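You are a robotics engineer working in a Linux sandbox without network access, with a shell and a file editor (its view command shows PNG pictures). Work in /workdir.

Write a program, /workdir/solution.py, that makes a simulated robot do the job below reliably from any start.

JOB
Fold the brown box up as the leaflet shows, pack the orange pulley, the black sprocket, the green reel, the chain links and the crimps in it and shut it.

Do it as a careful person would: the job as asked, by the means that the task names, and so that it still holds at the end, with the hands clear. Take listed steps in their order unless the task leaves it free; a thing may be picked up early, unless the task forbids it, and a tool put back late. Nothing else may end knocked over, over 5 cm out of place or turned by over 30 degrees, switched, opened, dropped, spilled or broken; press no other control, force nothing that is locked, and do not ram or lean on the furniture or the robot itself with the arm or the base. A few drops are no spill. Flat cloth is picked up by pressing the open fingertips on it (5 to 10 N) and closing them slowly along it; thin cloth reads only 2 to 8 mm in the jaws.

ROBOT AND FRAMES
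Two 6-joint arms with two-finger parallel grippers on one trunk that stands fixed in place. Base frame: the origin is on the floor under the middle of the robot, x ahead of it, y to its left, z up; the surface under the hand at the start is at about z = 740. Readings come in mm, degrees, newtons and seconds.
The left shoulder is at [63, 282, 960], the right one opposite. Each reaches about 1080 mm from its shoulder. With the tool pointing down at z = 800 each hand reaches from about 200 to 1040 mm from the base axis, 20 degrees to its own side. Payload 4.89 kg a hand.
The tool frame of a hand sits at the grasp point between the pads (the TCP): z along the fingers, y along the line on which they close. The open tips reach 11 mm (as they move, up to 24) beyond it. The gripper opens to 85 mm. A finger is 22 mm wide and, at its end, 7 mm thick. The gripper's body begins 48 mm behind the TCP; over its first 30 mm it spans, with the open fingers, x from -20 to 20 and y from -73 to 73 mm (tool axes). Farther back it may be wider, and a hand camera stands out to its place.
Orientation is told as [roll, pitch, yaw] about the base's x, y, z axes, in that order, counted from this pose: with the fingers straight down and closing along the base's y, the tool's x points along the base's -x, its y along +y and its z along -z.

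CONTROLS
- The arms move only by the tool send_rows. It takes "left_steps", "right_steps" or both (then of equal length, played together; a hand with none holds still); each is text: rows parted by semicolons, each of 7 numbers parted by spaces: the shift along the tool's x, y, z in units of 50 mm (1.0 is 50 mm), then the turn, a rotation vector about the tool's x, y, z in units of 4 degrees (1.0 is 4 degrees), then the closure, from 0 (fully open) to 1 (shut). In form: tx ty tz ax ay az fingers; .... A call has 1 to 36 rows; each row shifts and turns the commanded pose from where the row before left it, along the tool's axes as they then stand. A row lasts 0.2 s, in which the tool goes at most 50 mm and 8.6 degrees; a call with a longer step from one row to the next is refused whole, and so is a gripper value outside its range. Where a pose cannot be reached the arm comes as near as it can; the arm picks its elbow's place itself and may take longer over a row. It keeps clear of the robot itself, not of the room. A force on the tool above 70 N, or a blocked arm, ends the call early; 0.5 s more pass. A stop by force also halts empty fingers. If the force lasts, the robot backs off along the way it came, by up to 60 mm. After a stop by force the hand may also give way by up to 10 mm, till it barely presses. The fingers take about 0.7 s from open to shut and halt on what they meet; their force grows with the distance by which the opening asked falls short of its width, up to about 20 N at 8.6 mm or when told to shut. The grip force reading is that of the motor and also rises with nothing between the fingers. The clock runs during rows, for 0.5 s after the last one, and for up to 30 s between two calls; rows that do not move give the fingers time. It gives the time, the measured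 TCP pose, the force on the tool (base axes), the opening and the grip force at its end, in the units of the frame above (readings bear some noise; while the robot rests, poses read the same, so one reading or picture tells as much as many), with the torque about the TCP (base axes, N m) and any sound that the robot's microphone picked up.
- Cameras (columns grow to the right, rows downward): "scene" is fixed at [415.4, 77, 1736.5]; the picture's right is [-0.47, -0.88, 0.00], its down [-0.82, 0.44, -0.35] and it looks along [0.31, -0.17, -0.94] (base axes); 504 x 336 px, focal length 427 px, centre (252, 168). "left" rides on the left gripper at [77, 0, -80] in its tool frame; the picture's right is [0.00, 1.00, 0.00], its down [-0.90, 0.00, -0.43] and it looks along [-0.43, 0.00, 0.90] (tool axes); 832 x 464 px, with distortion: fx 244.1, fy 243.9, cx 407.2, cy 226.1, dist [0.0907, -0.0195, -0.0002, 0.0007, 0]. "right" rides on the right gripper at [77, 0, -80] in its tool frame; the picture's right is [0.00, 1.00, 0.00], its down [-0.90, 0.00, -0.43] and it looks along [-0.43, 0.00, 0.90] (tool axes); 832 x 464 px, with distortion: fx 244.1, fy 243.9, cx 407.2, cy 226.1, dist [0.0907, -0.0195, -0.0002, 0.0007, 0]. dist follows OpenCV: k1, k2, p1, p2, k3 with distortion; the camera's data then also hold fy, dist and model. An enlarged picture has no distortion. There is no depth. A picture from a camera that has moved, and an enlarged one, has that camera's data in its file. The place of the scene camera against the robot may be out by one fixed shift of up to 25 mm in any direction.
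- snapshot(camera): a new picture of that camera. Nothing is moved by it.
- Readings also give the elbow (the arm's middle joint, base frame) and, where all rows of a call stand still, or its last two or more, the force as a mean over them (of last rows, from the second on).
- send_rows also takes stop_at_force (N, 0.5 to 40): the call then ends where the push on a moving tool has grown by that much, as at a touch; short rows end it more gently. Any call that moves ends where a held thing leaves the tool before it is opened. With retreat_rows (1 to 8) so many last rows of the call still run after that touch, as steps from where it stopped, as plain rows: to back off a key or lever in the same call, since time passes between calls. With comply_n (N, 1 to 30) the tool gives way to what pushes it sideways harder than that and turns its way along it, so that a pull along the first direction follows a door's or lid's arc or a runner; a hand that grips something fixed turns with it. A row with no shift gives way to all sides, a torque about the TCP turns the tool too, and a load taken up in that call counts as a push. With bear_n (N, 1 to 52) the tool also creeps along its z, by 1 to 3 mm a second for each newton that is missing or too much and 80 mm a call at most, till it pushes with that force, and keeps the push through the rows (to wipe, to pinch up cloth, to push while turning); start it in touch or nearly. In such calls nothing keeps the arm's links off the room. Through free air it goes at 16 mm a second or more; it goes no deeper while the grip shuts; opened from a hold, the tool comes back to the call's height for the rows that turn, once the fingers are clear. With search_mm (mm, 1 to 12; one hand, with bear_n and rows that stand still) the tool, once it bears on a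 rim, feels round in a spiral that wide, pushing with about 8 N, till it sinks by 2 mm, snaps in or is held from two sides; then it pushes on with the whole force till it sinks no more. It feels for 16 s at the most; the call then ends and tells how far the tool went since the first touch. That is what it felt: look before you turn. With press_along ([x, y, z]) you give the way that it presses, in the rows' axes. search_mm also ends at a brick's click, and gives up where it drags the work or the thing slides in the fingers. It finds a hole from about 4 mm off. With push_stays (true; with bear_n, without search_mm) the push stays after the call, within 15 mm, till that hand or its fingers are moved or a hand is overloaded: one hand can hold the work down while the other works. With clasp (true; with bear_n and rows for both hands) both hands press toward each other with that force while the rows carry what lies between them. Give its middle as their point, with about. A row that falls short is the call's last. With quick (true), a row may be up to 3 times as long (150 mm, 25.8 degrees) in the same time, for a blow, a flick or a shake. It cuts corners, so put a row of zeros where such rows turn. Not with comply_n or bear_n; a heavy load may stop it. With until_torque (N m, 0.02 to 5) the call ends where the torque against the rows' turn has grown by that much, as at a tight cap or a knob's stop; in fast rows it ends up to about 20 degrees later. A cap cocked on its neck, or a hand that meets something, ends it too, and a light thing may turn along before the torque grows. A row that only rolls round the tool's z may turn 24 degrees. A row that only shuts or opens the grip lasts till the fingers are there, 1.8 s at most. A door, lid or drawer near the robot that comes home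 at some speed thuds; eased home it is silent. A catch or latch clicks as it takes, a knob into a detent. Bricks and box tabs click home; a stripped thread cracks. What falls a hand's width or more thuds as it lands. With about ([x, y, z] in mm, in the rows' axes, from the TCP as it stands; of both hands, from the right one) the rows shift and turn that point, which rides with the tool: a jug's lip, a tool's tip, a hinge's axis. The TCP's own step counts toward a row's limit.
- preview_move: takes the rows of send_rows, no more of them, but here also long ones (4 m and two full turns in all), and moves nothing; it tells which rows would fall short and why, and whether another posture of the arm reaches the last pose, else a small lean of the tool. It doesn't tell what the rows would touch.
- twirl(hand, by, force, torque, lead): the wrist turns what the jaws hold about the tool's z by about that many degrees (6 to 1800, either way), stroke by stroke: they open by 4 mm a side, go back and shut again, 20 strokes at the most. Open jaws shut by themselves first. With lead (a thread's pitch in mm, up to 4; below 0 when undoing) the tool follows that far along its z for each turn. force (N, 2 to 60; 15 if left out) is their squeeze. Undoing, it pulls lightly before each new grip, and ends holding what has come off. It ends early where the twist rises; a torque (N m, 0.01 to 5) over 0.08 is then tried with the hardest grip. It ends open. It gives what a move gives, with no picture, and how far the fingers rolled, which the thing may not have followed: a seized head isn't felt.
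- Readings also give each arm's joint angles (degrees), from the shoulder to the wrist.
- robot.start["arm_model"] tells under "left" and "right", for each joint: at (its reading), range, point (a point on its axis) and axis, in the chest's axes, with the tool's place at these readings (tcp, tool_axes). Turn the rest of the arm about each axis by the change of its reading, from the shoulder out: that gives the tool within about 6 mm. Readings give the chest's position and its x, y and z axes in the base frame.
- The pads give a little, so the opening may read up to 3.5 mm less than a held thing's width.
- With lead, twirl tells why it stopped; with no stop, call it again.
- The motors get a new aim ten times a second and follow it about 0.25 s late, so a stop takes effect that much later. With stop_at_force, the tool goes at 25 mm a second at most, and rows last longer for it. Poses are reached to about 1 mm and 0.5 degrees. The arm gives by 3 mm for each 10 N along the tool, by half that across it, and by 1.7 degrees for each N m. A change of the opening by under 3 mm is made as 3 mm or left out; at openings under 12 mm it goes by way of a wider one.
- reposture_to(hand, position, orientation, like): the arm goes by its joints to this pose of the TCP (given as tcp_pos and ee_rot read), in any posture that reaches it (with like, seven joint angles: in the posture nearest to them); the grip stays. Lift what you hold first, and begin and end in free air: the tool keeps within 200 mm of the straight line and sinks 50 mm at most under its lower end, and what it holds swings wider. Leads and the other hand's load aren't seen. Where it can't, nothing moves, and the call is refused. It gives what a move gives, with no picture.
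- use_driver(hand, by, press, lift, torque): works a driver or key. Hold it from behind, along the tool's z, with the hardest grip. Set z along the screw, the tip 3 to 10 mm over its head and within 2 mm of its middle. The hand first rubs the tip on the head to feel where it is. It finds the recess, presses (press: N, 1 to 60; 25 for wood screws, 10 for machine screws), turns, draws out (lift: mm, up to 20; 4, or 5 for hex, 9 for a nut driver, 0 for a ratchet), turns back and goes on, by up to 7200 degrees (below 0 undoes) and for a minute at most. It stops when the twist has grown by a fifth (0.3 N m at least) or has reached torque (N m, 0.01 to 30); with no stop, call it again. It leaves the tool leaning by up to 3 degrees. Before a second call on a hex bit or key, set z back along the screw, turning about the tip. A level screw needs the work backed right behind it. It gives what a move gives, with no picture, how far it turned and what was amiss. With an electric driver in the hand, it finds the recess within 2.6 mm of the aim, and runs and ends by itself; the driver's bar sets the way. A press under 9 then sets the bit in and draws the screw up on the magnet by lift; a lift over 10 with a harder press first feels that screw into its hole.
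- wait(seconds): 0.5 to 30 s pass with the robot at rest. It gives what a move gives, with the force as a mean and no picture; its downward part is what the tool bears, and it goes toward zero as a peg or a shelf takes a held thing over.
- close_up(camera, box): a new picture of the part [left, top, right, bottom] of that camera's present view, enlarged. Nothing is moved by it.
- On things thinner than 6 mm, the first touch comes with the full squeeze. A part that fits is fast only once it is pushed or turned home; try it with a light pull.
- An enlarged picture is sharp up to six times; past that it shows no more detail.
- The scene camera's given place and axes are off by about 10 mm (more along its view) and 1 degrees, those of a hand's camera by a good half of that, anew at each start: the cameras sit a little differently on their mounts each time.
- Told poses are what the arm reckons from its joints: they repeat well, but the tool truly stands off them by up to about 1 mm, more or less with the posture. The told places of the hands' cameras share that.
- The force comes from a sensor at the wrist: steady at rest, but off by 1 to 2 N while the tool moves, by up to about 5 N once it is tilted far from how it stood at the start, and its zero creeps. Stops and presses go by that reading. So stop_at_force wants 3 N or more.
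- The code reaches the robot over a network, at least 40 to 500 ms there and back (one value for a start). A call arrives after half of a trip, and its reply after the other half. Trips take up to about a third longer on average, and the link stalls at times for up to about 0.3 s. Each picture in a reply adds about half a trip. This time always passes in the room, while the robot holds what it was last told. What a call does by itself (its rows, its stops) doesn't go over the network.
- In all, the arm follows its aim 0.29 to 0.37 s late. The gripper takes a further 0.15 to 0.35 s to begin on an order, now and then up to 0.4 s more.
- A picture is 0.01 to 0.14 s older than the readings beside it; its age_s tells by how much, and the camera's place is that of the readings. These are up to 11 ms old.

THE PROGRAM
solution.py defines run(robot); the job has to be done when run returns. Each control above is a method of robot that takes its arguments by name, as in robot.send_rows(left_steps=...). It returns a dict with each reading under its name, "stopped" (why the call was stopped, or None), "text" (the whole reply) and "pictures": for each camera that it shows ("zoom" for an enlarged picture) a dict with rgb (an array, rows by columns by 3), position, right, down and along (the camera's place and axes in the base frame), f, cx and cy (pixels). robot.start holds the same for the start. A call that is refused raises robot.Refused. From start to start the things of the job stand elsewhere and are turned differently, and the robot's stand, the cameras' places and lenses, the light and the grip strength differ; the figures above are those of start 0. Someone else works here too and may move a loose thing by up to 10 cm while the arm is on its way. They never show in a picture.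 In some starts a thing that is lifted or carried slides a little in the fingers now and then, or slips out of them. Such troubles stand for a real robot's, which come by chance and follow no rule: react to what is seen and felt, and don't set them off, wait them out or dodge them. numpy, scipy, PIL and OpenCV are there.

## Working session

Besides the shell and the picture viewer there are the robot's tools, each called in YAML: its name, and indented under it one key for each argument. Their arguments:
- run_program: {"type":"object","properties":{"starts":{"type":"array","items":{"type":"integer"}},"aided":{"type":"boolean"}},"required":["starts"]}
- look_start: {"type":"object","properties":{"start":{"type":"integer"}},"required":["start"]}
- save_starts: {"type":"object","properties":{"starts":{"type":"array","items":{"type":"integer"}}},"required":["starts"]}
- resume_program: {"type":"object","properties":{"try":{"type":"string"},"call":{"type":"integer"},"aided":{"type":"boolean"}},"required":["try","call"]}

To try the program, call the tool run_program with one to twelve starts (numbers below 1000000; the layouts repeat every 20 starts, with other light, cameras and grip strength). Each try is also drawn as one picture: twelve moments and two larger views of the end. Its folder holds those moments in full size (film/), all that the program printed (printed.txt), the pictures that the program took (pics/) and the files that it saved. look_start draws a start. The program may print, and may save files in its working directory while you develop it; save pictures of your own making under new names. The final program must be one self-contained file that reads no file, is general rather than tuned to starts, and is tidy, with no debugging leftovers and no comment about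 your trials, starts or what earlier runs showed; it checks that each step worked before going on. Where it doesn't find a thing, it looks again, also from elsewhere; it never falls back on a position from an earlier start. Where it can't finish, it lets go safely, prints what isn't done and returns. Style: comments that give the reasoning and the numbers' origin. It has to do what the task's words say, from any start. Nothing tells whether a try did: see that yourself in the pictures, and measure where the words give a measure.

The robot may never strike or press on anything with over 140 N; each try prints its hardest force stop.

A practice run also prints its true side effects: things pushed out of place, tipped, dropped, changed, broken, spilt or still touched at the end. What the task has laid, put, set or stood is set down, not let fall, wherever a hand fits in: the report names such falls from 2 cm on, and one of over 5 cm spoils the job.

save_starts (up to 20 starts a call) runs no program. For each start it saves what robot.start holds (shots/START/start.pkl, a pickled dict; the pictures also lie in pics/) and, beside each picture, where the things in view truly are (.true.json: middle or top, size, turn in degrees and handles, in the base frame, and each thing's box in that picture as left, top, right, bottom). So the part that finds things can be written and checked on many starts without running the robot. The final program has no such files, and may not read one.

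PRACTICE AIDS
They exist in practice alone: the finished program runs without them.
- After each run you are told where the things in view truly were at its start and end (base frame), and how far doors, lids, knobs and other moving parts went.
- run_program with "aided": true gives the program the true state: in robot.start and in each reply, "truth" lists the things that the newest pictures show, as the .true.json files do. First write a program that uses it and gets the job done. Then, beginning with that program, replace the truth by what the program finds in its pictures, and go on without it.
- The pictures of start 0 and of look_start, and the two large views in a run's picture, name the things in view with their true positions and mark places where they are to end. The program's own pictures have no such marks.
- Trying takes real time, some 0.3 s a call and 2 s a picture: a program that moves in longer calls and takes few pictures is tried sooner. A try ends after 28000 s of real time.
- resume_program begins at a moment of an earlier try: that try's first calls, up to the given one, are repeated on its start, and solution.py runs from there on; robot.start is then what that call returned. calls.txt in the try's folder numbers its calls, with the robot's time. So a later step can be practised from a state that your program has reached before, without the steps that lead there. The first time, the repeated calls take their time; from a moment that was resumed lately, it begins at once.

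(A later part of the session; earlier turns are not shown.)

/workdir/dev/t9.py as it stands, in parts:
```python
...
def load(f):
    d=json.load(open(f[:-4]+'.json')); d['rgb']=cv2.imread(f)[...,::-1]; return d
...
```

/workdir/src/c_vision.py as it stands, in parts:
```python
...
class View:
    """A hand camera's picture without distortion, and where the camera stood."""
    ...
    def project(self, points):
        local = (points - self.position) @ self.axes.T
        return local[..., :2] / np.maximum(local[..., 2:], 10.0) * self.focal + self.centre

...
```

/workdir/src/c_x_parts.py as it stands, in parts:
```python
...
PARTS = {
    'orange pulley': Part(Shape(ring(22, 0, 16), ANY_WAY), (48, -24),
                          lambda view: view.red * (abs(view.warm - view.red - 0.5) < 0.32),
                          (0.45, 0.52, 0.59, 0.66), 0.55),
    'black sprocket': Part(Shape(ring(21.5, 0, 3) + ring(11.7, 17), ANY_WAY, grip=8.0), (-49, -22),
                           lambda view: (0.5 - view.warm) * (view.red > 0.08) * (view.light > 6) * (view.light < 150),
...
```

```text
truly, at the end (base frame, mm): brown box lid middle [640.0, -104.0, 786.0], turned to 92.2 degrees (shut 90.0, open 0.0); brown box wall top middle [635.0, -21.0, 790.0], turned to 85.4 degrees (shut 90.0, open 0.0); brown box right lid wing middle [555.0, -107.0, 768.0], turned to 87.8 degrees (shut 90.0, open 0.0); brown box right side middle [551.0, -105.0, 766.0], turned to 89.5 degrees (shut 90.0, open 0.0); brown box inner wall middle [635.0, -25.0, 766.0], turned to 93.7 degrees (shut 90.0, open 0.0); brown box lid flap middle [636.0, -28.0, 763.0], turned to 88.1 degrees (shut 90.0, open 0.0); brown box front wall middle [635.0, -18.0, 766.0], turned to 89.4 degrees (shut 90.0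, open 0.0); brown box right back ear middle [582.0, -180.0, 766.0], turned to 91.9 degrees (shut 90.0, open 0.0); brown box back wall middle [645.0, -181.0, 766.0], turned to 90.3 degrees (shut 90.0, open 0.0); brown box left side middle [729.0, -94.0, 766.0], turned to 89.5 degrees (shut 90.0, open 0.0); goods board middle [750.0, 130.0, 745.0], turned -90.0 degrees; box leaflet middle [972.0, -132.0, 885.0], turned -88.0 degrees
truly, parts that move: brown box right side turns from 90 (shut) to 0 (open) degrees: 0 at the start, -0.1 to 139 on the way, 89.5 at the end; brown box right back ear turns from 90 (shut) to 0 (open) degrees: 0 at the start, -9.4 to 172 on the way, 91.9 at the end; brown box right front ear turns from 90 (shut) to 0 (open) degrees: -0 at the start, -9.4 to 165.1 on the way, 89.6 at the end; brown box right lid wing turns from 90 (shut) to 0 (open) degrees: 0 at the start, 0 to 111.4 on the way, 87.8 at the end; brown box back wall turns from 90 (shut) to 0 (open) degrees: -0 at the start, -0.2 to 90.3 on the way, 90.3 at the end; brown box front wall turns from 90 (shut) to 0 (open) degrees: -0 at the start, -0 to 90.6 on the way, 89.4 at the end; brown box wall top turns from 90 (shut) to 0 (open) degrees: -0 at the start, -0.1 to 85.6 on the way, 85.4 at the end; brown box lid turns from 90 (shut) to 0 (open) degrees: 0 at the start, -2.1 to 92.2 on the way, 92.2 at the end
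 [633.6 -99.6   3.2] err [-1.3 -0.7  0.6] 
  319 l (150, 0) [633.7 -99.4   3.2] err [-1.2 -0.5  0.5] 
    319 in pull(51,-25,3) e0.5 spro(-49,-23,3) e1.0 reel(1,-38,3) e0.4 link(28,33,3) e0.5 y-2
    321 out crim(222,258,10) e1.6 y-2
    324 out crim(220,256,10) e1.6 y0
  332 l (109, 0) [634.8 -99.6   3.1] err [-0.2 -0.8  0.4] 
  339 l (148, 0) [633.8 -99.5   3.1] err [-1.1 -0.7  0.5] 
    339 in pull(51,-25,3) e0.5 spro(-49,-23,3) e0.9 reel(1,-38,3) e0.4 link(28,33,3) e0.3 y-3 crim(-28,30,3) e1.2 y-1
  341 l (149, 0) [633.9 -99.3   3. ] err [-1.  -0.4  0.4] 
    341 in pull(51,-25,3) e0.4 spro(-49,-23,3) e0.9 reel(1,-38,3) e0.4 link(28,33,3) e0.8 y-2 crim(-28,30,3) e1.1 y-0
== shut_lid call 341 t 842
  343 l (172, 0) [633.7 -97.9   2.7] err [-1.3  0.8 -0.1] 
  361 l (256, 0) [639.4 -99.8   3.5] err [-0.6 -0.5 -0.1] nw 88/88 lid 89/92 flap 88/88 nbe 83/92
The box is folded, packed and shut.
  364 end [639.4 -99.8   3.5] err [-0.6 -0.4  0. ] nbe 83/92 bw 91/90
calls 364 t 926.7 cpu 23

start 59: the program ran to its end; ended at 985 s after 359 calls; force stops 0; side effects: none; picture: runs/071_start59/film.png
truly, at the start (base frame, mm): brown box middle [721.0, -186.0, 741.0], turned 167.0 degrees; orange pulley middle [665.0, 170.0, 758.0], turned -90.0 degrees; brown box inside top [721.0, -188.0, 743.0], turned 167.0 degrees; black sprocket middle [705.0, 90.0, 758.0], turned -90.0 degrees; green reel middle [750.0, 170.0, 759.0], turned -90.0 degrees; chain links middle [795.0, 90.0, 759.0], turned -90.0 degrees; crimps middle [840.0, 170.0, 759.0], turned -90.0 degrees; brown box right back ear middle [587.0, -263.0, 741.0], turned to 0.0 degrees (shut 90.0, open 0.0); brown box back wall middle [697.0, -289.0, 741.0], turned to -0.0 degrees (shut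 90.0, open 0.0); brown box right side middle [611.0, -161.0, 741.0], turned to 0.0 degrees (shut 90.0, open 0.0); brown box right lid wing middle [573.0, -367.0, 741.0], turned to 0.0 degrees (shut 90.0, open 0.0); brown box lid middle [674.0, -387.0, 741.0], turned to 0.0 degrees (shut 90.0, open 0.0); brown box left back ear middle [807.0, -314.0, 741.0], turned to 0.0 degrees (shut 90.0, open 0.0); brown box right front ear middle [635.0, -56.0, 741.0], turned to -0.0 degrees (shut 90.0, open 0.0); brown box lid flap middle [652.0, -481.0, 741.0], turned to 0.0 degrees (shut 90.0, open 0.0); brown box left lid wing middle [774.0, -414.0, 741.0], turned to 0.0 degrees (shut 90.0, open 0.0)
truly, at the end (base frame, mm): brown box lid middle [636.0, -105.0, 786.0], turned to 92.0 degrees (shut 90.0, open 0.0); brown box wall top middle [636.0, -21.0, 790.0], turned to 80.3 degrees (shut 90.0, open 0.0); brown box right lid wing middle [550.0, -102.0, 768.0], turned to 87.8 degrees (shut 90.0, open 0.0); brown box right side middle [546.0, -100.0, 766.0], turned to 89.6 degrees (shut 90.0, open 0.0); brown box inner wall middle [636.0, -25.0, 767.0], turned to 98.8 degrees (shut 90.0, open 0.0); brown box lid flap middle [636.0, -29.0, 763.0], turned to 88.4 degrees (shut 90.0, open 0.0); brown box front wall middle [636.0, -18.0, 766.0], turned to 89.5 degrees (shut 90.0, open 0.0); brown box right back ear middle [573.0, -176.0, 766.0], turned to 93.2 degrees (shut 90.0, open 0.0); brown box back wall middle [635.0, -181.0, 766.0], turned to 90.5 degrees (shut 90.0, open 0.0); brown box left side middle [725.0, -100.0, 766.0], turned to 89.6 degrees (shut 90.0, open 0.0); goods board middle [750.0, 130.0, 745.0], turned -90.0 degrees; box leaflet middle [967.0, -143.0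, 885.0], turned -89.0 degrees
truly, parts that move: brown box right back ear turns from 90 (shut) to 0 (open) degrees: 0 at the start, -9.3 to 172 on the way, 93.2 at the end; brown box back wall turns from 90 (shut) to 0 (open) degrees: -0 at the start, -0.1 to 90.5 on the way, 90.5 at the end; brown box right side turns from 90 (shut) to 0 (open) degrees: 0 at the start, -0.2 to 139 on the way, 89.6 at the end; brown box right lid wing turns from 90 (shut) to 0 (open) degrees: 0 at the start, 0 to 112.1 on the way, 87.8 at the end; brown box lid turns from 90 (shut) to 0 (open) degrees: 0 at the start, -2.6 to 92 on the way, 92 at the end; brown box left back ear turns from 90 (shut) to 0 (open) degrees: 0 at the start, -10 to 172 on the way, 93.2 at the end; brown box right front ear turns from 90 (shut) to 0 (open) degrees: -0 at the start, -9.3 to 165.2 on the way, 89.6 at the end; brown box lid flap turns from 90 (shut) to 0 (open) degrees: 0 at the start, 0 to 143.1 on the way, 88.4 at the end
3) e0.8 link(29,34,3) e1.4 y-1
    315 out crim(210,269,10) e2.4 y-1
    318 out crim(208,268,10) e1.2 y1
  326 l (109, 0) [ 634.8 -100.5    0.4] err [ 0.6 -1.1  0.1] nbe 86/94
  333 l (152, 0) [ 634.2 -100.2    0.4] err [ 0.1 -0.8  0.1] 
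    333 in pull(50,-26,3) e1.3 spro(-51,-23,3) e0.9 reel(-2,-37,3) e0.7 link(29,34,3) e1.2 y-1 crim(-29,30,3) e1.0 y0
  335 l (153, 0) [ 634.1 -100.4    0.4] err [-0.  -1.   0.2] 
    335 in pull(50,-26,3) e1.0 spro(-51,-23,3) e1.0 reel(-2,-37,3) e0.7 link(30,34,3) e2.2 y-2 crim(-29,30,3) e1.1 y0
== shut_lid call 335 t 893
  337 l (167, 0) [634.3 -98.8   0.1] err [ 0.3  0.5 -0.2] 
   > 351 ['shut_lid:1557', 'bring_lid_down:1537'] stopped in row 3 (right hand): the held thing left the tool; the commanded pose is now the
  356 l (255, 0) [ 635.8 -100.7   -0.1] err [ 0.  -0.6  0.1] lid 88/92 nw 88/88 flap 88/88 nbe 83/93 bw 91/90
The box is folded, packed and shut.
  359 end [ 635.8 -100.7   -0.1] err [-0.  -0.7  0.1] nbe 83/93
calls 359 t 983.8 cpu 22

start 62: the program ran to its end; ended at 900 s after 362 calls; force stops 0; side effects: none; picture: runs/071_start62/film.png
truly, at the start (base frame, mm): brown box middle [828.0, -193.0, 741.0], turned -176.0 degrees; orange pulley middle [765.0, 170.0, 758.0], turned -90.0 degrees; brown box inside top [828.0, -194.0, 743.0], turned -176.0 degrees; black sprocket middle [805.0, 90.0, 758.0], turned -90.0 degrees; green reel middle [850.0, 170.0, 759.0], turned -90.0 degrees; chain links middle [895.0, 90.0, 759.0], turned -90.0 degrees; crimps middle [940.0, 170.0, 759.0], turned -90.0 degrees; brown box right side middle [715.0, -201.0, 741.0], turned to 0.0 degrees (shut 90.0, open 0.0); brown box right front ear middle [707.0, -94.0, 741.0], turned to -0.0 degrees (shut 90.0, open 0.0); brown box right back ear middle [723.0, -306.0, 741.0], turned to 0.0 degrees (shut 90.0, open 0.0); duster middle [924.0, 429.0, 760.0], its own corners [[854.0, 343.0, 741.0], [952.0, 386.0, 741.0], [1019.0, 548.0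, 758.0], [901.0, 362.0, 798.0]], 27% lying open; goods board middle [850.0, 130.0, 745.0], turned -90.0 degrees; brown box front wall middle [820.0, -87.0, 741.0], turned to -0.0 degrees (shut 90.0, open 0.0); brown box wall top middle [817.0, -60.0, 741.0], turned to -0.0 degrees (shut 90.0, open 0.0); brown box inner wall middle [815.0, -33.0, 741.0], turned to 0.0 degrees (shut 90.0, open 0.0); brown box right lid wing middle [742.0, -409.0, 741.0], turned to 0.0 degrees (shut 90.0, open 0.0)
truly, at the end (base frame, mm): brown box lid middle [735.0, -102.0, 786.0], turned to 92.0 degrees (shut 90.0, open 0.0); brown box wall top middle [734.0, -19.0, 790.0], turned to 80.7 degrees (shut 90.0, open 0.0); brown box right lid wing middle [650.0, -101.0, 768.0], turned to 87.8 degrees (shut 90.0, open 0.0); brown box right side middle [646.0, -99.0, 766.0], turned to 89.6 degrees (shut 90.0, open 0.0); brown box inner wall middle [734.0, -23.0, 767.0], turned to 98.3 degrees (shut 90.0, open 0.0); brown box lid flap middle [734.0, -26.0, 763.0], turned to 88.3 degrees (shut 90.0, open 0.0); brown box front wall middle [734.0, -16.0, 766.0], turned to 89.5 degrees (shut 90.0, open 0.0); brown box right back ear middle [674.0, -175.0, 766.0], turned to 92.6 degrees (shut 90.0, open 0.0); brown box back wall middle [736.0, -179.0, 766.0], turned to 90.5 degrees (shut 90.0, open 0.0); brown box left side middle [824.0, -96.0, 766.0], turned to 89.6 degrees (shut 90.0, open 0.0); goods board middle [850.0, 130.0, 745.0], turned -90.0 degrees; box leaflet middle [1075.0, -184.0, 885.0], turned -89.0 degrees
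truly, parts that move: brown box right side turns from 90 (shut) to 0 (open) degrees: 0 at the start, -0.3 to 138.6 on the way, 89.6 at the end; brown box right front ear turns from 90 (shut) to 0 (open) degrees: -0 at the start, -8.4 to 165.8 on the way, 89.6 at the end; brown box right back ear turns from 90 (shut) to 0 (open) degrees: 0 at the start, -8.4 to 172 on the way, 92.6 at the end; brown box front wall turns from 90 (shut) to 0 (open) degrees: -0 at the start, -0 to 90.2 on the way, 89.5 at the end; brown box wall top turns from 90 (shut) to 0 (open) degrees: -0 at the start, -0 to 97.8 on the way, 80.7 at the end; brown box inner wall turns from 90 (shut) to 0 (open) degrees: 0 at the start, 0 to 109.3 on the way, 98.3 at the end; brown box right lid wing turns from 90 (shut) to 0 (open) degrees: 0 at the start, 0 to 108.6 on the way, 87.8 at the end; brown box back wall turns from 90 (shut) to 0 (open) degrees: -0 at the start, -0.1 to 90.5 on the way, 90.5 at the end
-24,3) e0.8 spro(-50,-22,3) e0.9 reel(-0,-37,3) e1.2 link(30,34,3) e1.0 y-0
    318 out crim(213,263,10) e1.3 y-1
    321 out crim(214,262,10) e1.0 y-0
  329 l (132, 0) [733.7 -97.1   1.2] err [-0.1 -0.3  0. ] 
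  336 l (153, 0) [733.  -96.5   1.2] err [-0.9  0.4 -0.1] 
    336 in pull(48,-24,3) e0.5 spro(-50,-21,3) e1.2 reel(-0,-36,3) e1.2 link(30,34,3) e0.8 y-1 crim(-29,32,3) e1.6 y-0
  338 l (152, 0) [733.  -96.4   1.3] err [-0.9  0.4 -0.1] 
    338 in pull(48,-24,3) e0.5 spro(-50,-21,3) e1.2 reel(-0,-37,3) e1.1 link(30,34,3) e0.9 y0 crim(-29,32,3) e1.6 y-0
== shut_lid call 338 t 815
  340 l (162, 0) [733.9 -95.4   0.9] err [-0.1  1.3 -0.5] 
   > 354 ['shut_lid:1557', 'bring_lid_down:1537'] stopped in row 3 (right hand): the held thing left the tool; the commanded pose is now the
  359 l (268, 0) [735.  -96.8   0.9] err [-0.1  0.6 -0.1] lid 88/92 nw 88/88 flap 88/88
The box is folded, packed and shut.
  362 end [735.  -96.8   0.9] err [0.  0.6 0. ] bw 91/90
calls 362 t 899.6 cpu 23

start 64: the program ran to its end; ended at 935 s after 373 calls; force stops 0; side effects: none; picture: runs/071_start64/film.png
truly, at the start (base frame, mm): brown box middle [738.0, -177.0, 741.0], turned 171.0 degrees; orange pulley middle [665.0, 170.0, 758.0], turned -90.0 degrees; brown box inside top [738.0, -179.0, 743.0], turned 171.0 degrees; black sprocket middle [705.0, 90.0, 758.0], turned -90.0 degrees; green reel middle [750.0, 170.0, 759.0], turned -90.0 degrees; chain links middle [795.0, 90.0, 759.0], turned -90.0 degrees; crimps middle [840.0, 170.0, 759.0], turned -90.0 degrees; goods board middle [750.0, 130.0, 745.0], turned -90.0 degrees; brown box right back ear middle [610.0, -262.0, 741.0], turned to 0.0 degrees (shut 90.0, open 0.0); brown box back wall middle [721.0, -281.0, 741.0], turned to -0.0 degrees (shut 90.0, open 0.0); brown box right lid wing middle [603.0, -367.0, 741.0], turned to 0.0 degrees (shut 90.0, open 0.0); brown box lid middle [705.0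, -380.0, 741.0], turned to 0.0 degrees (shut 90.0, open 0.0); brown box right side middle [626.0, -159.0, 741.0], turned to 0.0 degrees (shut 90.0, open 0.0); brown box right front ear middle [644.0, -53.0, 741.0], turned to -0.0 degrees (shut 90.0, open 0.0); brown box left back ear middle [832.0, -299.0, 741.0], turned to 0.0 degrees (shut 90.0, open 0.0); brown box lid flap middle [689.0, -475.0, 741.0], turned to 0.0 degrees (shut 90.0, open 0.0)
truly, at the end (base frame, mm): brown box wall top middle [642.0, -22.0, 790.0], turned to 81.0 degrees (shut 90.0, open 0.0); brown box right lid wing middle [564.0, -110.0, 768.0], turned to 87.8 degrees (shut 90.0, open 0.0); brown box lid middle [649.0, -105.0, 786.0], turned to 92.1 degrees (shut 90.0, open 0.0); brown box right side middle [560.0, -108.0, 766.0], turned to 89.6 degrees (shut 90.0, open 0.0); brown box inner wall middle [642.0, -25.0, 767.0], turned to 98.1 degrees (shut 90.0, open 0.0); brown box lid flap middle [642.0, -29.0, 763.0], turned to 88.2 degrees (shut 90.0, open 0.0); brown box front wall middle [641.0, -18.0, 766.0], turned to 89.5 degrees (shut 90.0, open 0.0); brown box right back ear middle [594.0, -181.0, 766.0], turned to 94.3 degrees (shut 90.0, open 0.0); brown box back wall middle [656.0, -181.0, 766.0], turned to 90.4 degrees (shut 90.0, open 0.0); brown box left side middle [738.0, -92.0, 766.0], turned to 89.6 degrees (shut 90.0, open 0.0); goods board middle [750.0, 130.0, 745.0], turned -90.0 degrees; box leaflet middle [966.0, -173.0, 885.0], turned -92.0 degrees
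truly, parts that move: brown box right back ear turns from 90 (shut) to 0 (open) degrees: 0 at the start, -10 to 172 on the way, 94.3 at the end; brown box back wall turns from 90 (shut) to 0 (open) degrees: -0 at the start, -0.1 to 90.4 on the way, 90.4 at the end; brown box right lid wing turns from 90 (shut) to 0 (open) degrees: 0 at the start, -1.5 to 110.6 on the way, 87.8 at the end; brown box lid turns from 90 (shut) to 0 (open) degrees: 0 at the start, -4 to 92.1 on the way, 92.1 at the end; brown box right side turns from 90 (shut) to 0 (open) degrees: 0 at the start, -0.2 to 139.3 on the way, 89.6 at the end; brown box right front ear turns from 90 (shut) to 0 (open) degrees: -0 at the start, -10 to 162.1 on the way, 89.6 at the end; brown box left back ear turns from 90 (shut) to 0 (open) degrees: 0 at the start, -9.2 to 172 on the way, 92.4 at the end; brown box lid flap turns from 90 (shut) to 0 (open) degrees: 0 at the start, 0 to 141.3 on the way, 88.2 at the end
97.4  -0.5] err [ 0.7  0.3 -0.1] 
  328 l (152, 0) [631.9 -97.6  -0.4] err [-0.2  0.1 -0. ] 
    328 in pull(49,-24,3) e0.2 spro(-50,-18,3) e0.2 reel(-1,-36,3) e0.5 link(31,32,3) e2.0 y-2
    330 out crim(208,270,10) e2.3 y0
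    333 out crim(207,269,10) e0.6 y-0
  341 l (89, 0) [633.  -97.3  -0.7] err [ 0.9  0.3 -0.3] nbe 88/95
  348 l (150, 0) [631.9 -97.5  -0.4] err [-0.2  0.1 -0. ] 
    348 in pull(49,-24,3) e0.3 spro(-50,-18,3) e0.2 reel(-1,-36,3) e0.6 link(30,32,3) e1.8 y-2 crim(-27,33,3) e1.7 y0
  350 l (150, 0) [632.  -97.5  -0.4] err [-0.1  0.1 -0. ] 
    350 in pull(49,-24,3) e0.2 spro(-50,-18,3) e0.3 reel(-1,-36,3) e0.7 link(30,32,3) e1.9 y-4 crim(-27,33,3) e1.9 y0
== shut_lid call 350 t 850
  352 l (163, 0) [632.8 -96.5  -0.7] err [ 0.7  1.3 -0.1] 
  370 l (278, 0) [649.3 -99.9   5.2] err [ 0.6  0.1 -0.1] nw 88/88 lid 88/92 flap 88/88 nbe 83/94
The box is folded, packed and shut.
  373 end [649.3 -99.9   5.2] err [ 0.7  0.1 -0. ] nbe 83/94 bw 91/90
calls 373 t 934.4 cpu 24

start 67: the program ran to its end; ended at 983 s after 358 calls; force stops 0; side effects: none; picture: runs/071_start67/film.png
truly, at the start (base frame, mm): brown box middle [642.0, -109.0, 741.0], turned -178.0 degrees; orange pulley middle [565.0, 220.0, 758.0], turned -90.0 degrees; brown box inside top [642.0, -111.0, 743.0], turned -178.0 degrees; black sprocket middle [605.0, 140.0, 758.0], turned -90.0 degrees; green reel middle [650.0, 220.0, 759.0], turned -90.0 degrees; chain links middle [695.0, 140.0, 759.0], turned -90.0 degrees; crimps middle [740.0, 220.0, 759.0], turned -90.0 degrees; goods board middle [650.0, 180.0, 745.0], turned -90.0 degrees; brown box back wall middle [646.0, -215.0, 741.0], turned to -0.0 degrees (shut 90.0, open 0.0); brown box right back ear middle [533.0, -219.0, 741.0], turned to 0.0 degrees (shut 90.0, open 0.0); box leaflet middle [869.0, -88.0, 885.0], turned -90.0 degrees; brown box right side middle [529.0, -114.0, 741.0], turned to 0.0 degrees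 (shut 90.0, open 0.0); brown box left back ear middle [759.0, -210.0, 741.0], turned to 0.0 degrees (shut 90.0, open 0.0); brown box left side middle [755.0, -105.0, 741.0], turned to 0.0 degrees (shut 90.0, open 0.0); brown box lid middle [650.0, -315.0, 741.0], turned to 0.0 degrees (shut 90.0, open 0.0); brown box front wall middle [638.0, -3.0, 741.0], turned to -0.0 degrees (shut 90.0, open 0.0)
truly, at the end (base frame, mm): brown box lid middle [535.0, -53.0, 786.0], turned to 91.9 degrees (shut 90.0, open 0.0); brown box wall top middle [532.0, 30.0, 790.0], turned to 80.4 degrees (shut 90.0, open 0.0); brown box right lid wing middle [449.0, -53.0, 768.0], turned to 87.8 degrees (shut 90.0, open 0.0); brown box right side middle [445.0, -51.0, 766.0], turned to 89.6 degrees (shut 90.0, open 0.0); brown box inner wall middle [532.0, 26.0, 767.0], turned to 98.6 degrees (shut 90.0, open 0.0); brown box lid flap middle [532.0, 23.0, 763.0], turned to 88.4 degrees (shut 90.0, open 0.0); brown box front wall middle [532.0, 34.0, 766.0], turned to 89.5 degrees (shut 90.0, open 0.0); brown box right back ear middle [475.0, -127.0, 766.0], turned to 92.7 degrees (shut 90.0, open 0.0); brown box back wall middle [537.0, -130.0, 766.0], turned to 90.5 degrees (shut 90.0, open 0.0); brown box left side middle [624.0, -45.0, 766.0], turned to 89.6 degrees (shut 90.0, open 0.0); goods board middle [650.0, 180.0, 745.0], turned -90.0 degrees; box leaflet middle [869.0, -88.0, 885.0], turned -90.0 degrees
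truly, parts that move: brown box back wall turns from 90 (shut) to 0 (open) degrees: -0 at the start, -0.1 to 90.5 on the way, 90.5 at the end; brown box right back ear turns from 90 (shut) to 0 (open) degrees: 0 at the start, -9.8 to 172 on the way, 92.7 at the end; brown box right side turns from 90 (shut) to 0 (open) degrees: 0 at the start, -0.2 to 139.2 on the way, 89.6 at the end; brown box left back ear turns from 90 (shut) to 0 (open) degrees: 0 at the start, -10.7 to 172 on the way, 93.2 at the end; brown box left side turns from 90 (shut) to 0 (open) degrees: 0 at the start, 0 to 139.7 on the way, 89.6 at the end; brown box lid turns from 90 (shut) to 0 (open) degrees: 0 at the start, -1 to 91.9 on the way, 91.9 at the end; brown box front wall turns from 90 (shut) to 0 (open) degrees: -0 at the start, -0 to 90.6 on the way, 89.5 at the end; brown box right lid wing turns from 90 (shut) to 0 (open) degrees: 0 at the start, 0 to 112.4 on the way, 87.8 at the end
-2.5  0.3] nbe 85/93
  330 l (150, 0) [532.1 -49.4   2.6] err [-1.  -1.7  0.4] 
    330 in pull(49,-27,3) e1.0 spro(-49,-24,3) e1.5 reel(-1,-39,3) e1.5 link(28,32,3) e1.3 y1 crim(-28,30,3) e1.3 y-2
  332 l (150, 0) [532.3 -49.5   2.6] err [-0.7 -1.8  0.4] 
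    332 in spro(-50,-24,3) e1.5 reel(-1,-39,3) e1.4 link(28,32,3) e1.8 y-1 crim(-28,30,3) e1.3 y-1
  334 l (129, 0) [532.5 -49.    2.2] err [-0.4 -1.3 -0.1] nbe 86/93
    334 in pull(48,-27,3) e0.8 spro(-50,-24,3) e1.4 reel(-1,-39,3) e1.3 link(27,31,3) e2.1 y-0 crim(-30,28,3) e1.9 y-1
== shut_lid call 334 t 892
  336 l (165, 0) [532.7 -47.8   2.1] err [-0.2 -0.1  0. ] 
   > 350 ['shut_lid:1557', 'bring_lid_down:1537'] stopped in row 3 (right hand): the held thing left the tool; the commanded pose is now the
  355 l (284, 0) [534.2 -49.5   2. ] err [ 0.2 -1.2  0.4] lid 88/92 nw 88/88 flap 88/88 nbe 84/93
The box is folded, packed and shut.
  358 end [534.2 -49.5   2. ] err [ 0.  -1.3  0.2] nbe 84/93 bw 92/90
calls 358 t 982.4 cpu 22

start 71: the program ran to its end; ended at 899 s after 350 calls; force stops 0; side effects: none; picture: runs/071_start71/film.png
truly, at the start (base frame, mm): brown box middle [716.0, -173.0, 741.0], turned 179.0 degrees; orange pulley middle [665.0, 170.0, 758.0], turned -90.0 degrees; brown box inside top [716.0, -175.0, 743.0], turned 179.0 degrees; black sprocket middle [705.0, 90.0, 758.0], turned -90.0 degrees; green reel middle [750.0, 170.0, 759.0], turned -90.0 degrees; chain links middle [795.0, 90.0, 759.0], turned -90.0 degrees; crimps middle [840.0, 170.0, 759.0], turned -90.0 degrees; brown box right side middle [603.0, -171.0, 741.0], turned to 0.0 degrees (shut 90.0, open 0.0); brown box right back ear middle [601.0, -276.0, 741.0], turned to 0.0 degrees (shut 90.0, open 0.0); brown box right front ear middle [605.0, -64.0, 741.0], turned to -0.0 degrees (shut 90.0, open 0.0); brown box back wall middle [714.0, -279.0, 741.0], turned to -0.0 degrees (shut 90.0, open 0.0); goods board middle [750.0, 130.0, 745.0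], turned -90.0 degrees; brown box front wall middle [718.0, -68.0, 741.0], turned to -0.0 degrees (shut 90.0, open 0.0); brown box wall top middle [719.0, -40.0, 741.0], turned to -0.0 degrees (shut 90.0, open 0.0); brown box inner wall middle [719.0, -13.0, 741.0], turned to 0.0 degrees (shut 90.0, open 0.0); duster middle [824.0, 429.0, 760.0], its own corners [[754.0, 343.0, 741.0], [852.0, 386.0, 741.0], [919.0, 548.0, 758.0], [801.0, 362.0, 798.0]], 27% lying open
truly, at the end (base frame, mm): brown box lid middle [634.0, -105.0, 786.0], turned to 91.9 degrees (shut 90.0, open 0.0); brown box wall top middle [632.0, -22.0, 790.0], turned to 80.7 degrees (shut 90.0, open 0.0); brown box right lid wing middle [548.0, -104.0, 768.0], turned to 87.8 degrees (shut 90.0, open 0.0); brown box right side middle [544.0, -102.0, 766.0], turned to 89.6 degrees (shut 90.0, open 0.0); brown box inner wall middle [633.0, -26.0, 767.0], turned to 98.3 degrees (shut 90.0, open 0.0); brown box lid flap middle [633.0, -29.0, 763.0], turned to 88.5 degrees (shut 90.0, open 0.0); brown box front wall middle [632.0, -19.0, 766.0], turned to 89.5 degrees (shut 90.0, open 0.0); brown box right back ear middle [572.0, -177.0, 766.0], turned to 94.9 degrees (shut 90.0, open 0.0); brown box back wall middle [635.0, -182.0, 766.0], turned to 90.6 degrees (shut 90.0, open 0.0); brown box left side middle [723.0, -99.0, 766.0], turned to 89.7 degrees (shut 90.0, open 0.0); goods board middle [750.0, 130.0, 745.0], turned -90.0 degrees; box leaflet middle [970.0, -126.0, 885.0], turned -89.0 degrees
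truly, parts that move: brown box right side turns from 90 (shut) to 0 (open) degrees: 0 at the start, -0.2 to 140.4 on the way, 89.6 at the end; brown box right back ear turns from 90 (shut) to 0 (open) degrees: 0 at the start, -12.3 to 172 on the way, 94.9 at the end; brown box right front ear turns from 90 (shut) to 0 (open) degrees: -0 at the start, -12.3 to 166.1 on the way, 89.6 at the end; brown box back wall turns from 90 (shut) to 0 (open) degrees: -0 at the start, -0.1 to 90.6 on the way, 90.6 at the end; brown box front wall turns from 90 (shut) to 0 (open) degrees: -0 at the start, -0 to 90 on the way, 89.5 at the end; brown box wall top turns from 90 (shut) to 0 (open) degrees: -0 at the start, -0 to 97.4 on the way, 80.7 at the end; brown box inner wall turns from 90 (shut) to 0 (open) degrees: 0 at the start, 0 to 108.5 on the way, 98.3 at the end; brown box left side turns from 90 (shut) to 0 (open) degrees: 0 at the start, 0 to 139.8 on the way, 89.7 at the end
-36,3) e1.7 link(28,32,3) e1.1 y-2
    306 out crim(215,267,10) e1.8 y-2
    309 out crim(214,266,10) e0.8 y0
  317 l (130, 0) [ 633.4 -100.4    1.1] err [ 0.4 -0.   0.2] nbe 87/95
  324 l (150, 0) [632.5 -99.6   1.2] err [-0.5  0.7  0.3] 
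    324 in pull(49,-25,3) e1.0 spro(-47,-23,3) e0.6 reel(-0,-36,3) e1.9 link(29,32,3) e1.4 y-2 crim(-28,31,3) e2.0 y-1
  326 l (151, 0) [632.7 -99.7   1.2] err [-0.4  0.6  0.3] 
    326 in pull(49,-25,3) e1.4 spro(-47,-23,3) e0.8 reel(-0,-36,3) e1.9 link(28,32,3) e1.3 y-2 crim(-28,31,3) e2.2 y-1
== shut_lid call 326 t 812
  328 l (164, 0) [633.4 -98.7   0.9] err [ 0.3  1.7 -0. ] 
   > 342 ['shut_lid:1557', 'bring_lid_down:1537'] stopped in row 3 (right hand): the held thing left the tool; the commanded pose is now the
  347 l (282, 0) [ 634.  -100.     0.9] err [ 0.1  0.2 -0.4] lid 88/92 nw 88/88 flap 88/88 nbe 83/95
The box is folded, packed and shut.
  350 end [ 634.  -100.     0.9] err [ 0.2  0.4 -0.1] nbe 83/95 bw 91/91
calls 350 t 898.8 cpu 22

start 75: the program ran to its end; ended at 1017 s after 415 calls; force stops 0; side effects: none; picture: runs/071_start75/film.png
truly, at the start (base frame, mm): brown box middle [686.0, -177.0, 741.0], turned -172.0 degrees; orange pulley middle [615.0, 170.0, 758.0], turned -90.0 degrees; brown box inside top [686.0, -179.0, 743.0], turned -172.0 degrees; black sprocket middle [655.0, 90.0, 758.0], turned -90.0 degrees; green reel middle [700.0, 170.0, 759.0], turned -90.0 degrees; chain links middle [745.0, 90.0, 759.0], turned -90.0 degrees; crimps middle [790.0, 170.0, 759.0], turned -90.0 degrees; brown box right back ear middle [589.0, -297.0, 741.0], turned to 0.0 degrees (shut 90.0, open 0.0); brown box right side middle [574.0, -193.0, 741.0], turned to 0.0 degrees (shut 90.0, open 0.0); duster middle [774.0, 429.0, 760.0], its own corners [[704.0, 343.0, 741.0], [802.0, 386.0, 741.0], [869.0, 548.0, 758.0], [751.0, 362.0, 798.0]], 27% lying open; brown box right lid wing middle [613.0, -399.0, 741.0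], turned to 0.0 degrees (shut 90.0, open 0.0); brown box back wall middle [701.0, -282.0, 741.0], turned to -0.0 degrees (shut 90.0, open 0.0); brown box lid middle [715.0, -381.0, 741.0], turned to 0.0 degrees (shut 90.0, open 0.0); brown box right front ear middle [559.0, -87.0, 741.0], turned to -0.0 degrees (shut 90.0, open 0.0); brown box front wall middle [671.0, -72.0, 741.0], turned to -0.0 degrees (shut 90.0, open 0.0); goods board middle [700.0, 130.0, 745.0], turned -90.0 degrees
truly, at the end (base frame, mm): brown box lid middle [586.0, -102.0, 786.0], turned to 92.0 degrees (shut 90.0, open 0.0); brown box wall top middle [584.0, -19.0, 790.0], turned to 80.7 degrees (shut 90.0, open 0.0); brown box right lid wing middle [500.0, -102.0, 768.0], turned to 87.8 degrees (shut 90.0, open 0.0); brown box right side middle [496.0, -99.0, 766.0], turned to 89.6 degrees (shut 90.0, open 0.0); brown box inner wall middle [584.0, -23.0, 767.0], turned to 98.3 degrees (shut 90.0, open 0.0); brown box lid flap middle [584.0, -27.0, 763.0], turned to 88.3 degrees (shut 90.0, open 0.0); brown box front wall middle [584.0, -16.0, 766.0], turned to 89.5 degrees (shut 90.0, open 0.0); brown box right back ear middle [525.0, -176.0, 766.0], turned to 92.6 degrees (shut 90.0, open 0.0); brown box back wall middle [587.0, -179.0, 766.0], turned to 90.5 degrees (shut 90.0, open 0.0); brown box left side middle [675.0, -96.0, 766.0], turned to 89.6 degrees (shut 90.0, open 0.0); goods board middle [700.0, 130.0, 745.0], turned -90.0 degrees; box leaflet middle [914.0, -101.0, 885.0], turned -90.0 degrees
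truly, parts that move: brown box right back ear turns from 90 (shut) to 0 (open) degrees: 0 at the start, -9.3 to 172 on the way, 92.6 at the end; brown box right side turns from 90 (shut) to 0 (open) degrees: 0 at the start, -0.2 to 139 on the way, 89.6 at the end; brown box right lid wing turns from 90 (shut) to 0 (open) degrees: 0 at the start, 0 to 109.1 on the way, 87.8 at the end; brown box back wall turns from 90 (shut) to 0 (open) degrees: -0 at the start, -0.1 to 90.5 on the way, 90.5 at the end; brown box lid turns from 90 (shut) to 0 (open) degrees: 0 at the start, -3.6 to 92 on the way, 92 at the end; brown box right front ear turns from 90 (shut) to 0 (open) degrees: -0 at the start, -9.3 to 166.4 on the way, 89.6 at the end; brown box front wall turns from 90 (shut) to 0 (open) degrees: -0 at the start, -0 to 90.7 on the way, 89.5 at the end; brown box left side turns from 90 (shut) to 0 (open) degrees: 0 at the start, 0 to 139.5 on the way, 89.6 at the end
(-49,-25,3) e1.0 reel(-0,-37,3) e1.3 link(30,32,3) e1.2 y-1
    371 out crim(214,262,10) e1.9 y-1
    374 out crim(213,262,10) e0.3 y0
  382 l (109, 0) [585.4 -97.    1.6] err [0.4 0.2 0.3] nbe 87/93
  389 l (146, 0) [584.6 -97.2   1.5] err [-0.3 -0.1  0.2] 
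    389 in spro(-49,-25,3) e0.9 reel(-0,-37,3) e1.1 link(31,32,3) e1.7 y-2 crim(-28,32,3) e1.8 y-0
  391 l (146, 0) [584.6 -97.2   1.5] err [-0.4 -0.1  0.2] 
    391 in pull(49,-25,3) e1.1 spro(-49,-25,3) e0.9 reel(-0,-37,3) e1.1 link(31,32,3) e1.5 y-3 crim(-28,33,3) e1.8 y-0
== shut_lid call 391 t 930
  393 l (169, 0) [584.5 -96.2   1.4] err [-0.4  1.   0.1] 
   > 407 ['shut_lid:1557', 'bring_lid_down:1537'] stopped in row 3 (right hand): the held thing left the tool; the commanded pose is now the
  412 l (260, 0) [586.1 -97.4   1.1] err [ 0.3  0.2 -0. ] lid 88/92 nw 88/88 flap 88/88 nbe 83/93
The box is folded, packed and shut.
  415 end [586.1 -97.4   1.1] err [0.3 0.2 0.1] nbe 83/93 bw 91/90 fw 88/88
calls 415 t 1017.0 cpu 30

start 74: the program ran to its end; ended at 979 s after 385 calls; force stops 0; side effects: none; picture: runs/071_start74/film.png
truly, at the start (base frame, mm): brown box middle [738.0, -91.0, 741.0], turned 159.0 degrees; orange pulley middle [665.0, 270.0, 758.0], turned -90.0 degrees; brown box inside top [738.0, -92.0, 743.0], turned 159.0 degrees; black sprocket middle [705.0, 190.0, 758.0], turned -90.0 degrees; green reel middle [750.0, 270.0, 759.0], turned -90.0 degrees; chain links middle [795.0, 190.0, 759.0], turned -90.0 degrees; crimps middle [840.0, 270.0, 759.0], turned -90.0 degrees; brown box back wall middle [700.0, -189.0, 741.0], turned to -0.0 degrees (shut 90.0, open 0.0); brown box right back ear middle [595.0, -148.0, 741.0], turned to 0.0 degrees (shut 90.0, open 0.0); brown box lid middle [664.0, -283.0, 741.0], turned to 0.0 degrees (shut 90.0, open 0.0); brown box right lid wing middle [567.0, -249.0, 741.0], turned to 0.0 degrees (shut 90.0, open 0.0); brown box right side middle [633.0, -50.0, 741.0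], turned to 0.0 degrees (shut 90.0, open 0.0); brown box left back ear middle [806.0, -230.0, 741.0], turned to 0.0 degrees (shut 90.0, open 0.0); brown box left lid wing middle [759.0, -323.0, 741.0], turned to 0.0 degrees (shut 90.0, open 0.0); brown box lid flap middle [630.0, -373.0, 741.0], turned to 0.0 degrees (shut 90.0, open 0.0); brown box left side middle [844.0, -131.0, 741.0], turned to 0.0 degrees (shut 90.0, open 0.0)
truly, at the end (base frame, mm): brown box lid middle [634.0, -3.0, 786.0], turned to 91.9 degrees (shut 90.0, open 0.0); brown box wall top middle [634.0, 80.0, 790.0], turned to 80.4 degrees (shut 90.0, open 0.0); brown box right lid wing middle [549.0, -1.0, 768.0], turned to 87.8 degrees (shut 90.0, open 0.0); brown box right side middle [545.0, 1.0, 766.0], turned to 89.7 degrees (shut 90.0, open 0.0); brown box inner wall middle [634.0, 76.0, 767.0], turned to 98.6 degrees (shut 90.0, open 0.0); brown box lid flap middle [634.0, 73.0, 763.0], turned to 88.4 degrees (shut 90.0, open 0.0); brown box front wall middle [634.0, 84.0, 766.0], turned to 89.5 degrees (shut 90.0, open 0.0); brown box back wall middle [635.0, -80.0, 766.0], turned to 90.6 degrees (shut 90.0, open 0.0); brown box left side middle [723.0, 2.0, 766.0], turned to 89.6 degrees (shut 90.0, open 0.0); goods board middle [750.0, 230.0, 745.0], turned -90.0 degrees; box leaflet middle [978.0, -118.0, 885.0], turned -89.0 degrees
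truly, parts that move: brown box back wall turns from 90 (shut) to 0 (open) degrees: -0 at the start, -0.1 to 90.6 on the way, 90.6 at the end; brown box right back ear turns from 90 (shut) to 0 (open) degrees: 0 at the start, -7.7 to 172 on the way, 95.4 at the end; brown box lid turns from 90 (shut) to 0 (open) degrees: 0 at the start, -3.5 to 91.9 on the way, 91.9 at the end; brown box right lid wing turns from 90 (shut) to 0 (open) degrees: 0 at the start, -0.3 to 112.8 on the way, 87.8 at the end; brown box right side turns from 90 (shut) to 0 (open) degrees: 0 at the start, -0.2 to 138.2 on the way, 89.7 at the end; brown box left back ear turns from 90 (shut) to 0 (open) degrees: 0 at the start, -12 to 172 on the way, 93.5 at the end; brown box left lid wing turns from 90 (shut) to 0 (open) degrees: 0 at the start, 0 to 148.5 on the way, 88 at the end; brown box lid flap turns from 90 (shut) to 0 (open) degrees: 0 at the start, 0 to 143.2 on the way, 88.4 at the end
9   2.3   0.8] err [-0.1  0.1  0.2] 
  340 l (156, 0) [632.9   2.2   0.9] err [-0.1  0.1  0.2] 
    340 in pull(46,-25,3) e0.5 spro(-51,-23,3) e0.2 reel(-3,-37,3) e0.9 link(28,33,3) e0.7 y-2
    342 out crim(213,266,10) e1.9 y-2
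    345 out crim(211,265,10) e0.7 y1
  353 l (112, 0) [633.2   1.8   0.9] err [ 0.2 -0.3  0.2] nbe 87/96
  360 l (153, 0) [632.6   2.2   0.9] err [-0.3  0.1  0.2] 
    360 in pull(46,-25,3) e0.5 spro(-51,-23,3) e0.2 reel(-3,-37,3) e1.0 link(29,33,3) e0.8 y-3 crim(-29,30,3) e1.6 y-1
  362 l (155, 0) [632.6   2.4   0.9] err [-0.4  0.3  0.2] 
    362 in pull(47,-25,3) e1.1 spro(-51,-23,3) e0.2 reel(-2,-37,3) e0.9 link(29,33,3) e1.1 y-4 crim(-29,30,3) e1.5 y-1
== shut_lid call 362 t 893
  364 l (161, 0) [632.5   3.5   0.8] err [-0.6  1.3 -0. ] 
  382 l (244, 0) [634.2   1.9   0.4] err [0.1 0.3 0.1] lid 88/92 nw 88/88 flap 88/88 nbe 83/95
The box is folded, packed and shut.
  385 end [634.2   1.9   0.4] err [0.  0.3 0. ] nbe 83/95 bw 91/91
calls 385 t 978.9 cpu 24
```

```bash
cd /workdir; f() { sed 's/ aim \[[^]]*\]//g; s/  */ /g' | cut -c1-170; }; awk '$1>=364' runs/071_start64/trace.txt | f | head -5; echo; awk '$1>=355' runs/071_start58/trace.txt | f | head -4; echo; grep -h "==" runs/071_start75/printed.txt | tr '\n' ';'; echo; grep -c UNSOUND runs/07[1]*/printed.txt runs/069*/printed.txt | grep -v ":0"; grep -h "   >" runs/071*/printed.txt runs/069*/printed.txt | sed 's/^ *> [0-9]* //; s/[0-9]\+/N/g' | cut -c1-110 | sort | uniq -c | sort -rn | head -20
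```

```text
364 t898 shut_lid:1557 bring_lid_down:1535 | r tip [-30.3 38.2 50.7] F [-2. -0.2 11.7] w 0.0 g 25 lid=92 flap=88 
365 t909 shut_lid:1557 bring_lid_down:1536 | l tip [ 10.2 149.5 100.2] F [-0.1 -0.2 0. ] w 0.0 g 28 r tip [-30.2 38.1 50.7] F [-1.7 -0.2 11.7] w 0.0 g 25 
366 t912 shut_lid:1557 bring_lid_down:1537 | r tip [-30.6 18.9 146.5] F [-0.3 0.2 -0.4] w 0.0 g 26 
367 t916 bring_lid_down:1538 park:948 | r tip [-120.3 -259.9 219.4] F [0.9 0.1 0.1] w 0.0 g 26 
368 t926 shut_lid:1558 lid_is_shut:1543 | l tip [ 10.5 149.8 100. ] F [-0.2 0.1 -0.3] w 0.0 g 28 r tip [-120.3 -259.9 219.4] F [-0.1 0.1 0.1] w 0.0 g 26 

355 t891 shut_lid:1557 bring_lid_down:1535 | r tip [-30.3 38.2 51.1] F [-1.9 -0.3 11.4] w 0.0 g 23 lid=92 flap=88 
356 t901 shut_lid:1557 bring_lid_down:1536 | l tip [ 9. 149.5 100.6] F [-0.4 0.3 0.4] w 0.0 g 27 r tip [-30.2 38.2 51.1] F [-1.7 -0.4 11.6] w 0.0 g 23 
357 t904 shut_lid:1557 bring_lid_down:1537 | r tip [-30.2 19.5 146.7] F [ 0.2 0.3 -0.3] w 0.0 g 26 
358 t908 bring_lid_down:1538 park:948 | r tip [-121.6 -260.5 219.1] F [0.1 0.2 0. ] w 0.0 g 26 

== survey call 0 t 0;== fold_sides call 21 t 40;== fold_back_ears call 82 t 202;== fold_front_ears call 96 t 239;== fold_front_wall call 122 t 304;== fold_lid_flaps call 160 t 418;== raise_back_wall call 220 t 592;== pack call 246 t 666;== shut_lid call 391 t 930;
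     19 ['fold_front_wall:N', 'seat_tabs:N'] heard: click, click
     18 ['drag:N', 'let_up:N'] stopped in row N (right hand): the held thing left the tool; the commanded pose is now 
     12 ['fold_front_wall:N', 'roll_inner_wall:N'] stopped in row N (left hand): the held thing left the tool; the com
      8 ['shut_lid:N', 'bring_lid_down:N'] stopped in row N (right hand): the held thing left the tool; the commanded 
      1 ['seat_tabs:N', 'let_up:N'] heard: click, click
      1 ['fold_ears:N', 'fold_ear:N'] stopped in row N (left hand): the held thing left the tool; the commanded pose i
```

```bash
cd /workdir && f() { sed 's/ aim \[[^]]*\]//g; s/  */ /g' | cut -c1-210; }; awk '$1>=350' runs/071_start64/trace.txt | grep BOX | f; awk '$1>=341' runs/071_start58/trace.txt | grep BOX | f; sed -n '/== pack/,/== shut/p' runs/071_start75/printed.txt | grep -v " l (" | cut -c1-110 | head -24
```

```text
360 t889 bring_lid_down:1530 tuck_wings:1515 | r tip [-30.9 21.7 113.3] F [-0.7 0.1 -0.4] w 0.0 g 26 BOX[ 648.7 -100. 5.3] lid=60 
351 t881 bring_lid_down:1530 tuck_wings:1515 | r tip [-30.8 22. 112.7] F [-0.6 -0.2 -0.2] w 0.0 g 27 BOX[640. -98.6 4.2] 
== pack call 246 t 666
    249 out spro(75,185,10) e0.9 reel(121,264,10) e0.8 link(168,183,10) e3.4 y1 crim(214,263,10) e2.5 y-2
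    251 out pull(36,265,10) e0.7 spro(76,185,10) e1.1 reel(121,264,10) e0.5 link(171,184,10) e6.2 y-8
    254 out
    256 in
    258 in
    260 in
    262 out spro(76,186,10) e1.2 reel(122,264,10) e0.1 link(172,184,10) e6.7 y-7
    264 out reel(122,264,10) e0.7 link(165,184,10) e0.8 y-0 crim(213,263,10) e1.0 y1
    266 out spro TIPPED(81,195,10) e10.8 y-20 link(167,181,10) e2.8 y-3 crim(214,262,10) e1.6 y-0
    268 out spro TIPPED(74,179,10) e6.4 y-34 link(167,184,10) e2.0 y-3 crim(213,263,10) e0.8 y0
    270 out
    272 out spro(75,186,10) e0.9 reel(122,265,10) e0.8 link(168,184,10) e2.8 y2 crim(214,263,10) e1.8 y-1
    274 in
    276 in
    278 in
    280 out reel(122,264,10) e0.6 link(166,184,10) e1.3 y-0 crim(214,263,10) e1.9 y-1
    282 out spro TIPPED(81,195,10) e11.1 y-20 link(168,181,10) e2.9 y-3 crim(214,262,10) e1.5 y2
    284 out spro TIPPED(74,179,10) e6.2 y-34 link(167,184,10) e1.9 y-2 crim(213,262,10) e0.7 y0
    286 out
    288 out pull LUMP(78,249,10) e13.1 y-89 spro(76,186,10) e0.6 reel(122,265,10) e0.5 link(169,183,10) e3.2 y
    291 out pull(68,242,10) e1.5 spro(76,186,10) e1.2 reel(122,266,10) e1.7
    294 out pull(68,241,10) e1.3 spro(76,186,10) e1.2
    309 in pull(49,-25,3) e0.1
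```

```bash
cd /workdir && cat > dev/t13.py <<'E'
"t13.py part run:n ... : crop round the true place, with level contours"
exec(open('/workdir/dev/vt.py').read())
ims=[]; pn=[k for k in PARTS if sys.argv[1] in k][0]; part=PARTS[pn]
for a in sys.argv[2:]:
    r,n=a.split(':'); L=pickle.load(open(glob.glob('runs/%s*'%r)[0]+'/log.pkl','rb')); l=[l for l in L if l['n']==int(n)][0]
    v=View('left',l['pic'],l['mounts']['left']); t=[t for t in l['truth'] if t['name']==pn]
    if not t: print(a,'not in view'); continue
    x,y=v.project(np.array(t[0]['centre'],float)).astype(int); c=part.colour(v); x=np.clip(x,40,790); y=np.clip(y,40,420); sl=np.s_[y-40:y+40,x-40:x+40]
    im=cv2.resize(np.clip(v.rgb[sl],0,255).astype(np.uint8),None,fx=3,fy=3,interpolation=cv2.INTER_CUBIC)
    g=lambda z,lo,hi:cv2.applyColorMap(cv2.resize(np.clip((z[sl]-lo)/(hi-lo)*255,0,255).astype(np.uint8),None,fx=3,fy=3,interpolation=cv2.INTER_NEAREST),cv2.COLORMAP_TURBO)[...,::-1]
    p=v.project(np.array(t[0]['centre'],float)+[0,12,8]).astype(int); q=v.project(np.array(t[0]['centre'],float)+[0,-30,-8]).astype(int)
    print(a,(x,y),'top red %.2f warm %.2f light %.0f | beside %.2f %.2f'%(v.red[p[1],p[0]],v.warm[p[1],p[0]],v.light[p[1],p[0]],v.red[q[1],q[0]],v.warm[q[1],q[0]]))
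    ims.append(np.vstack([im,g(c,0,1)]))
cv2.imwrite('pics/m.png',np.hstack(ims)[...,::-1])
E
python3 dev/t13.py pulley 071_start75:249 071_start75:262 071_start75:272 071_start75:389 071_start67:332 069_start47:353
```

```text
071_start75:249 (np.int64(460), np.int64(42)) top red 0.61 warm 0.97 light 258 | beside 0.25 0.40
071_start75:262 (np.int64(464), np.int64(183)) top red 0.43 warm 0.72 light 257 | beside 0.33 0.48
071_start75:272 (np.int64(427), np.int64(88)) top red 0.50 warm 0.78 light 259 | beside 0.32 0.48
071_start75:389 (np.int64(382), np.int64(183)) top red 0.33 warm 0.56 light 258 | beside 0.32 0.43
071_start67:332 (np.int64(381), np.int64(185)) top red 0.34 warm 0.56 light 259 | beside 0.32 0.43
069_start47:353 (np.int64(457), np.int64(176)) top red 0.40 warm 0.62 light 259 | beside 0.42 0.65
```

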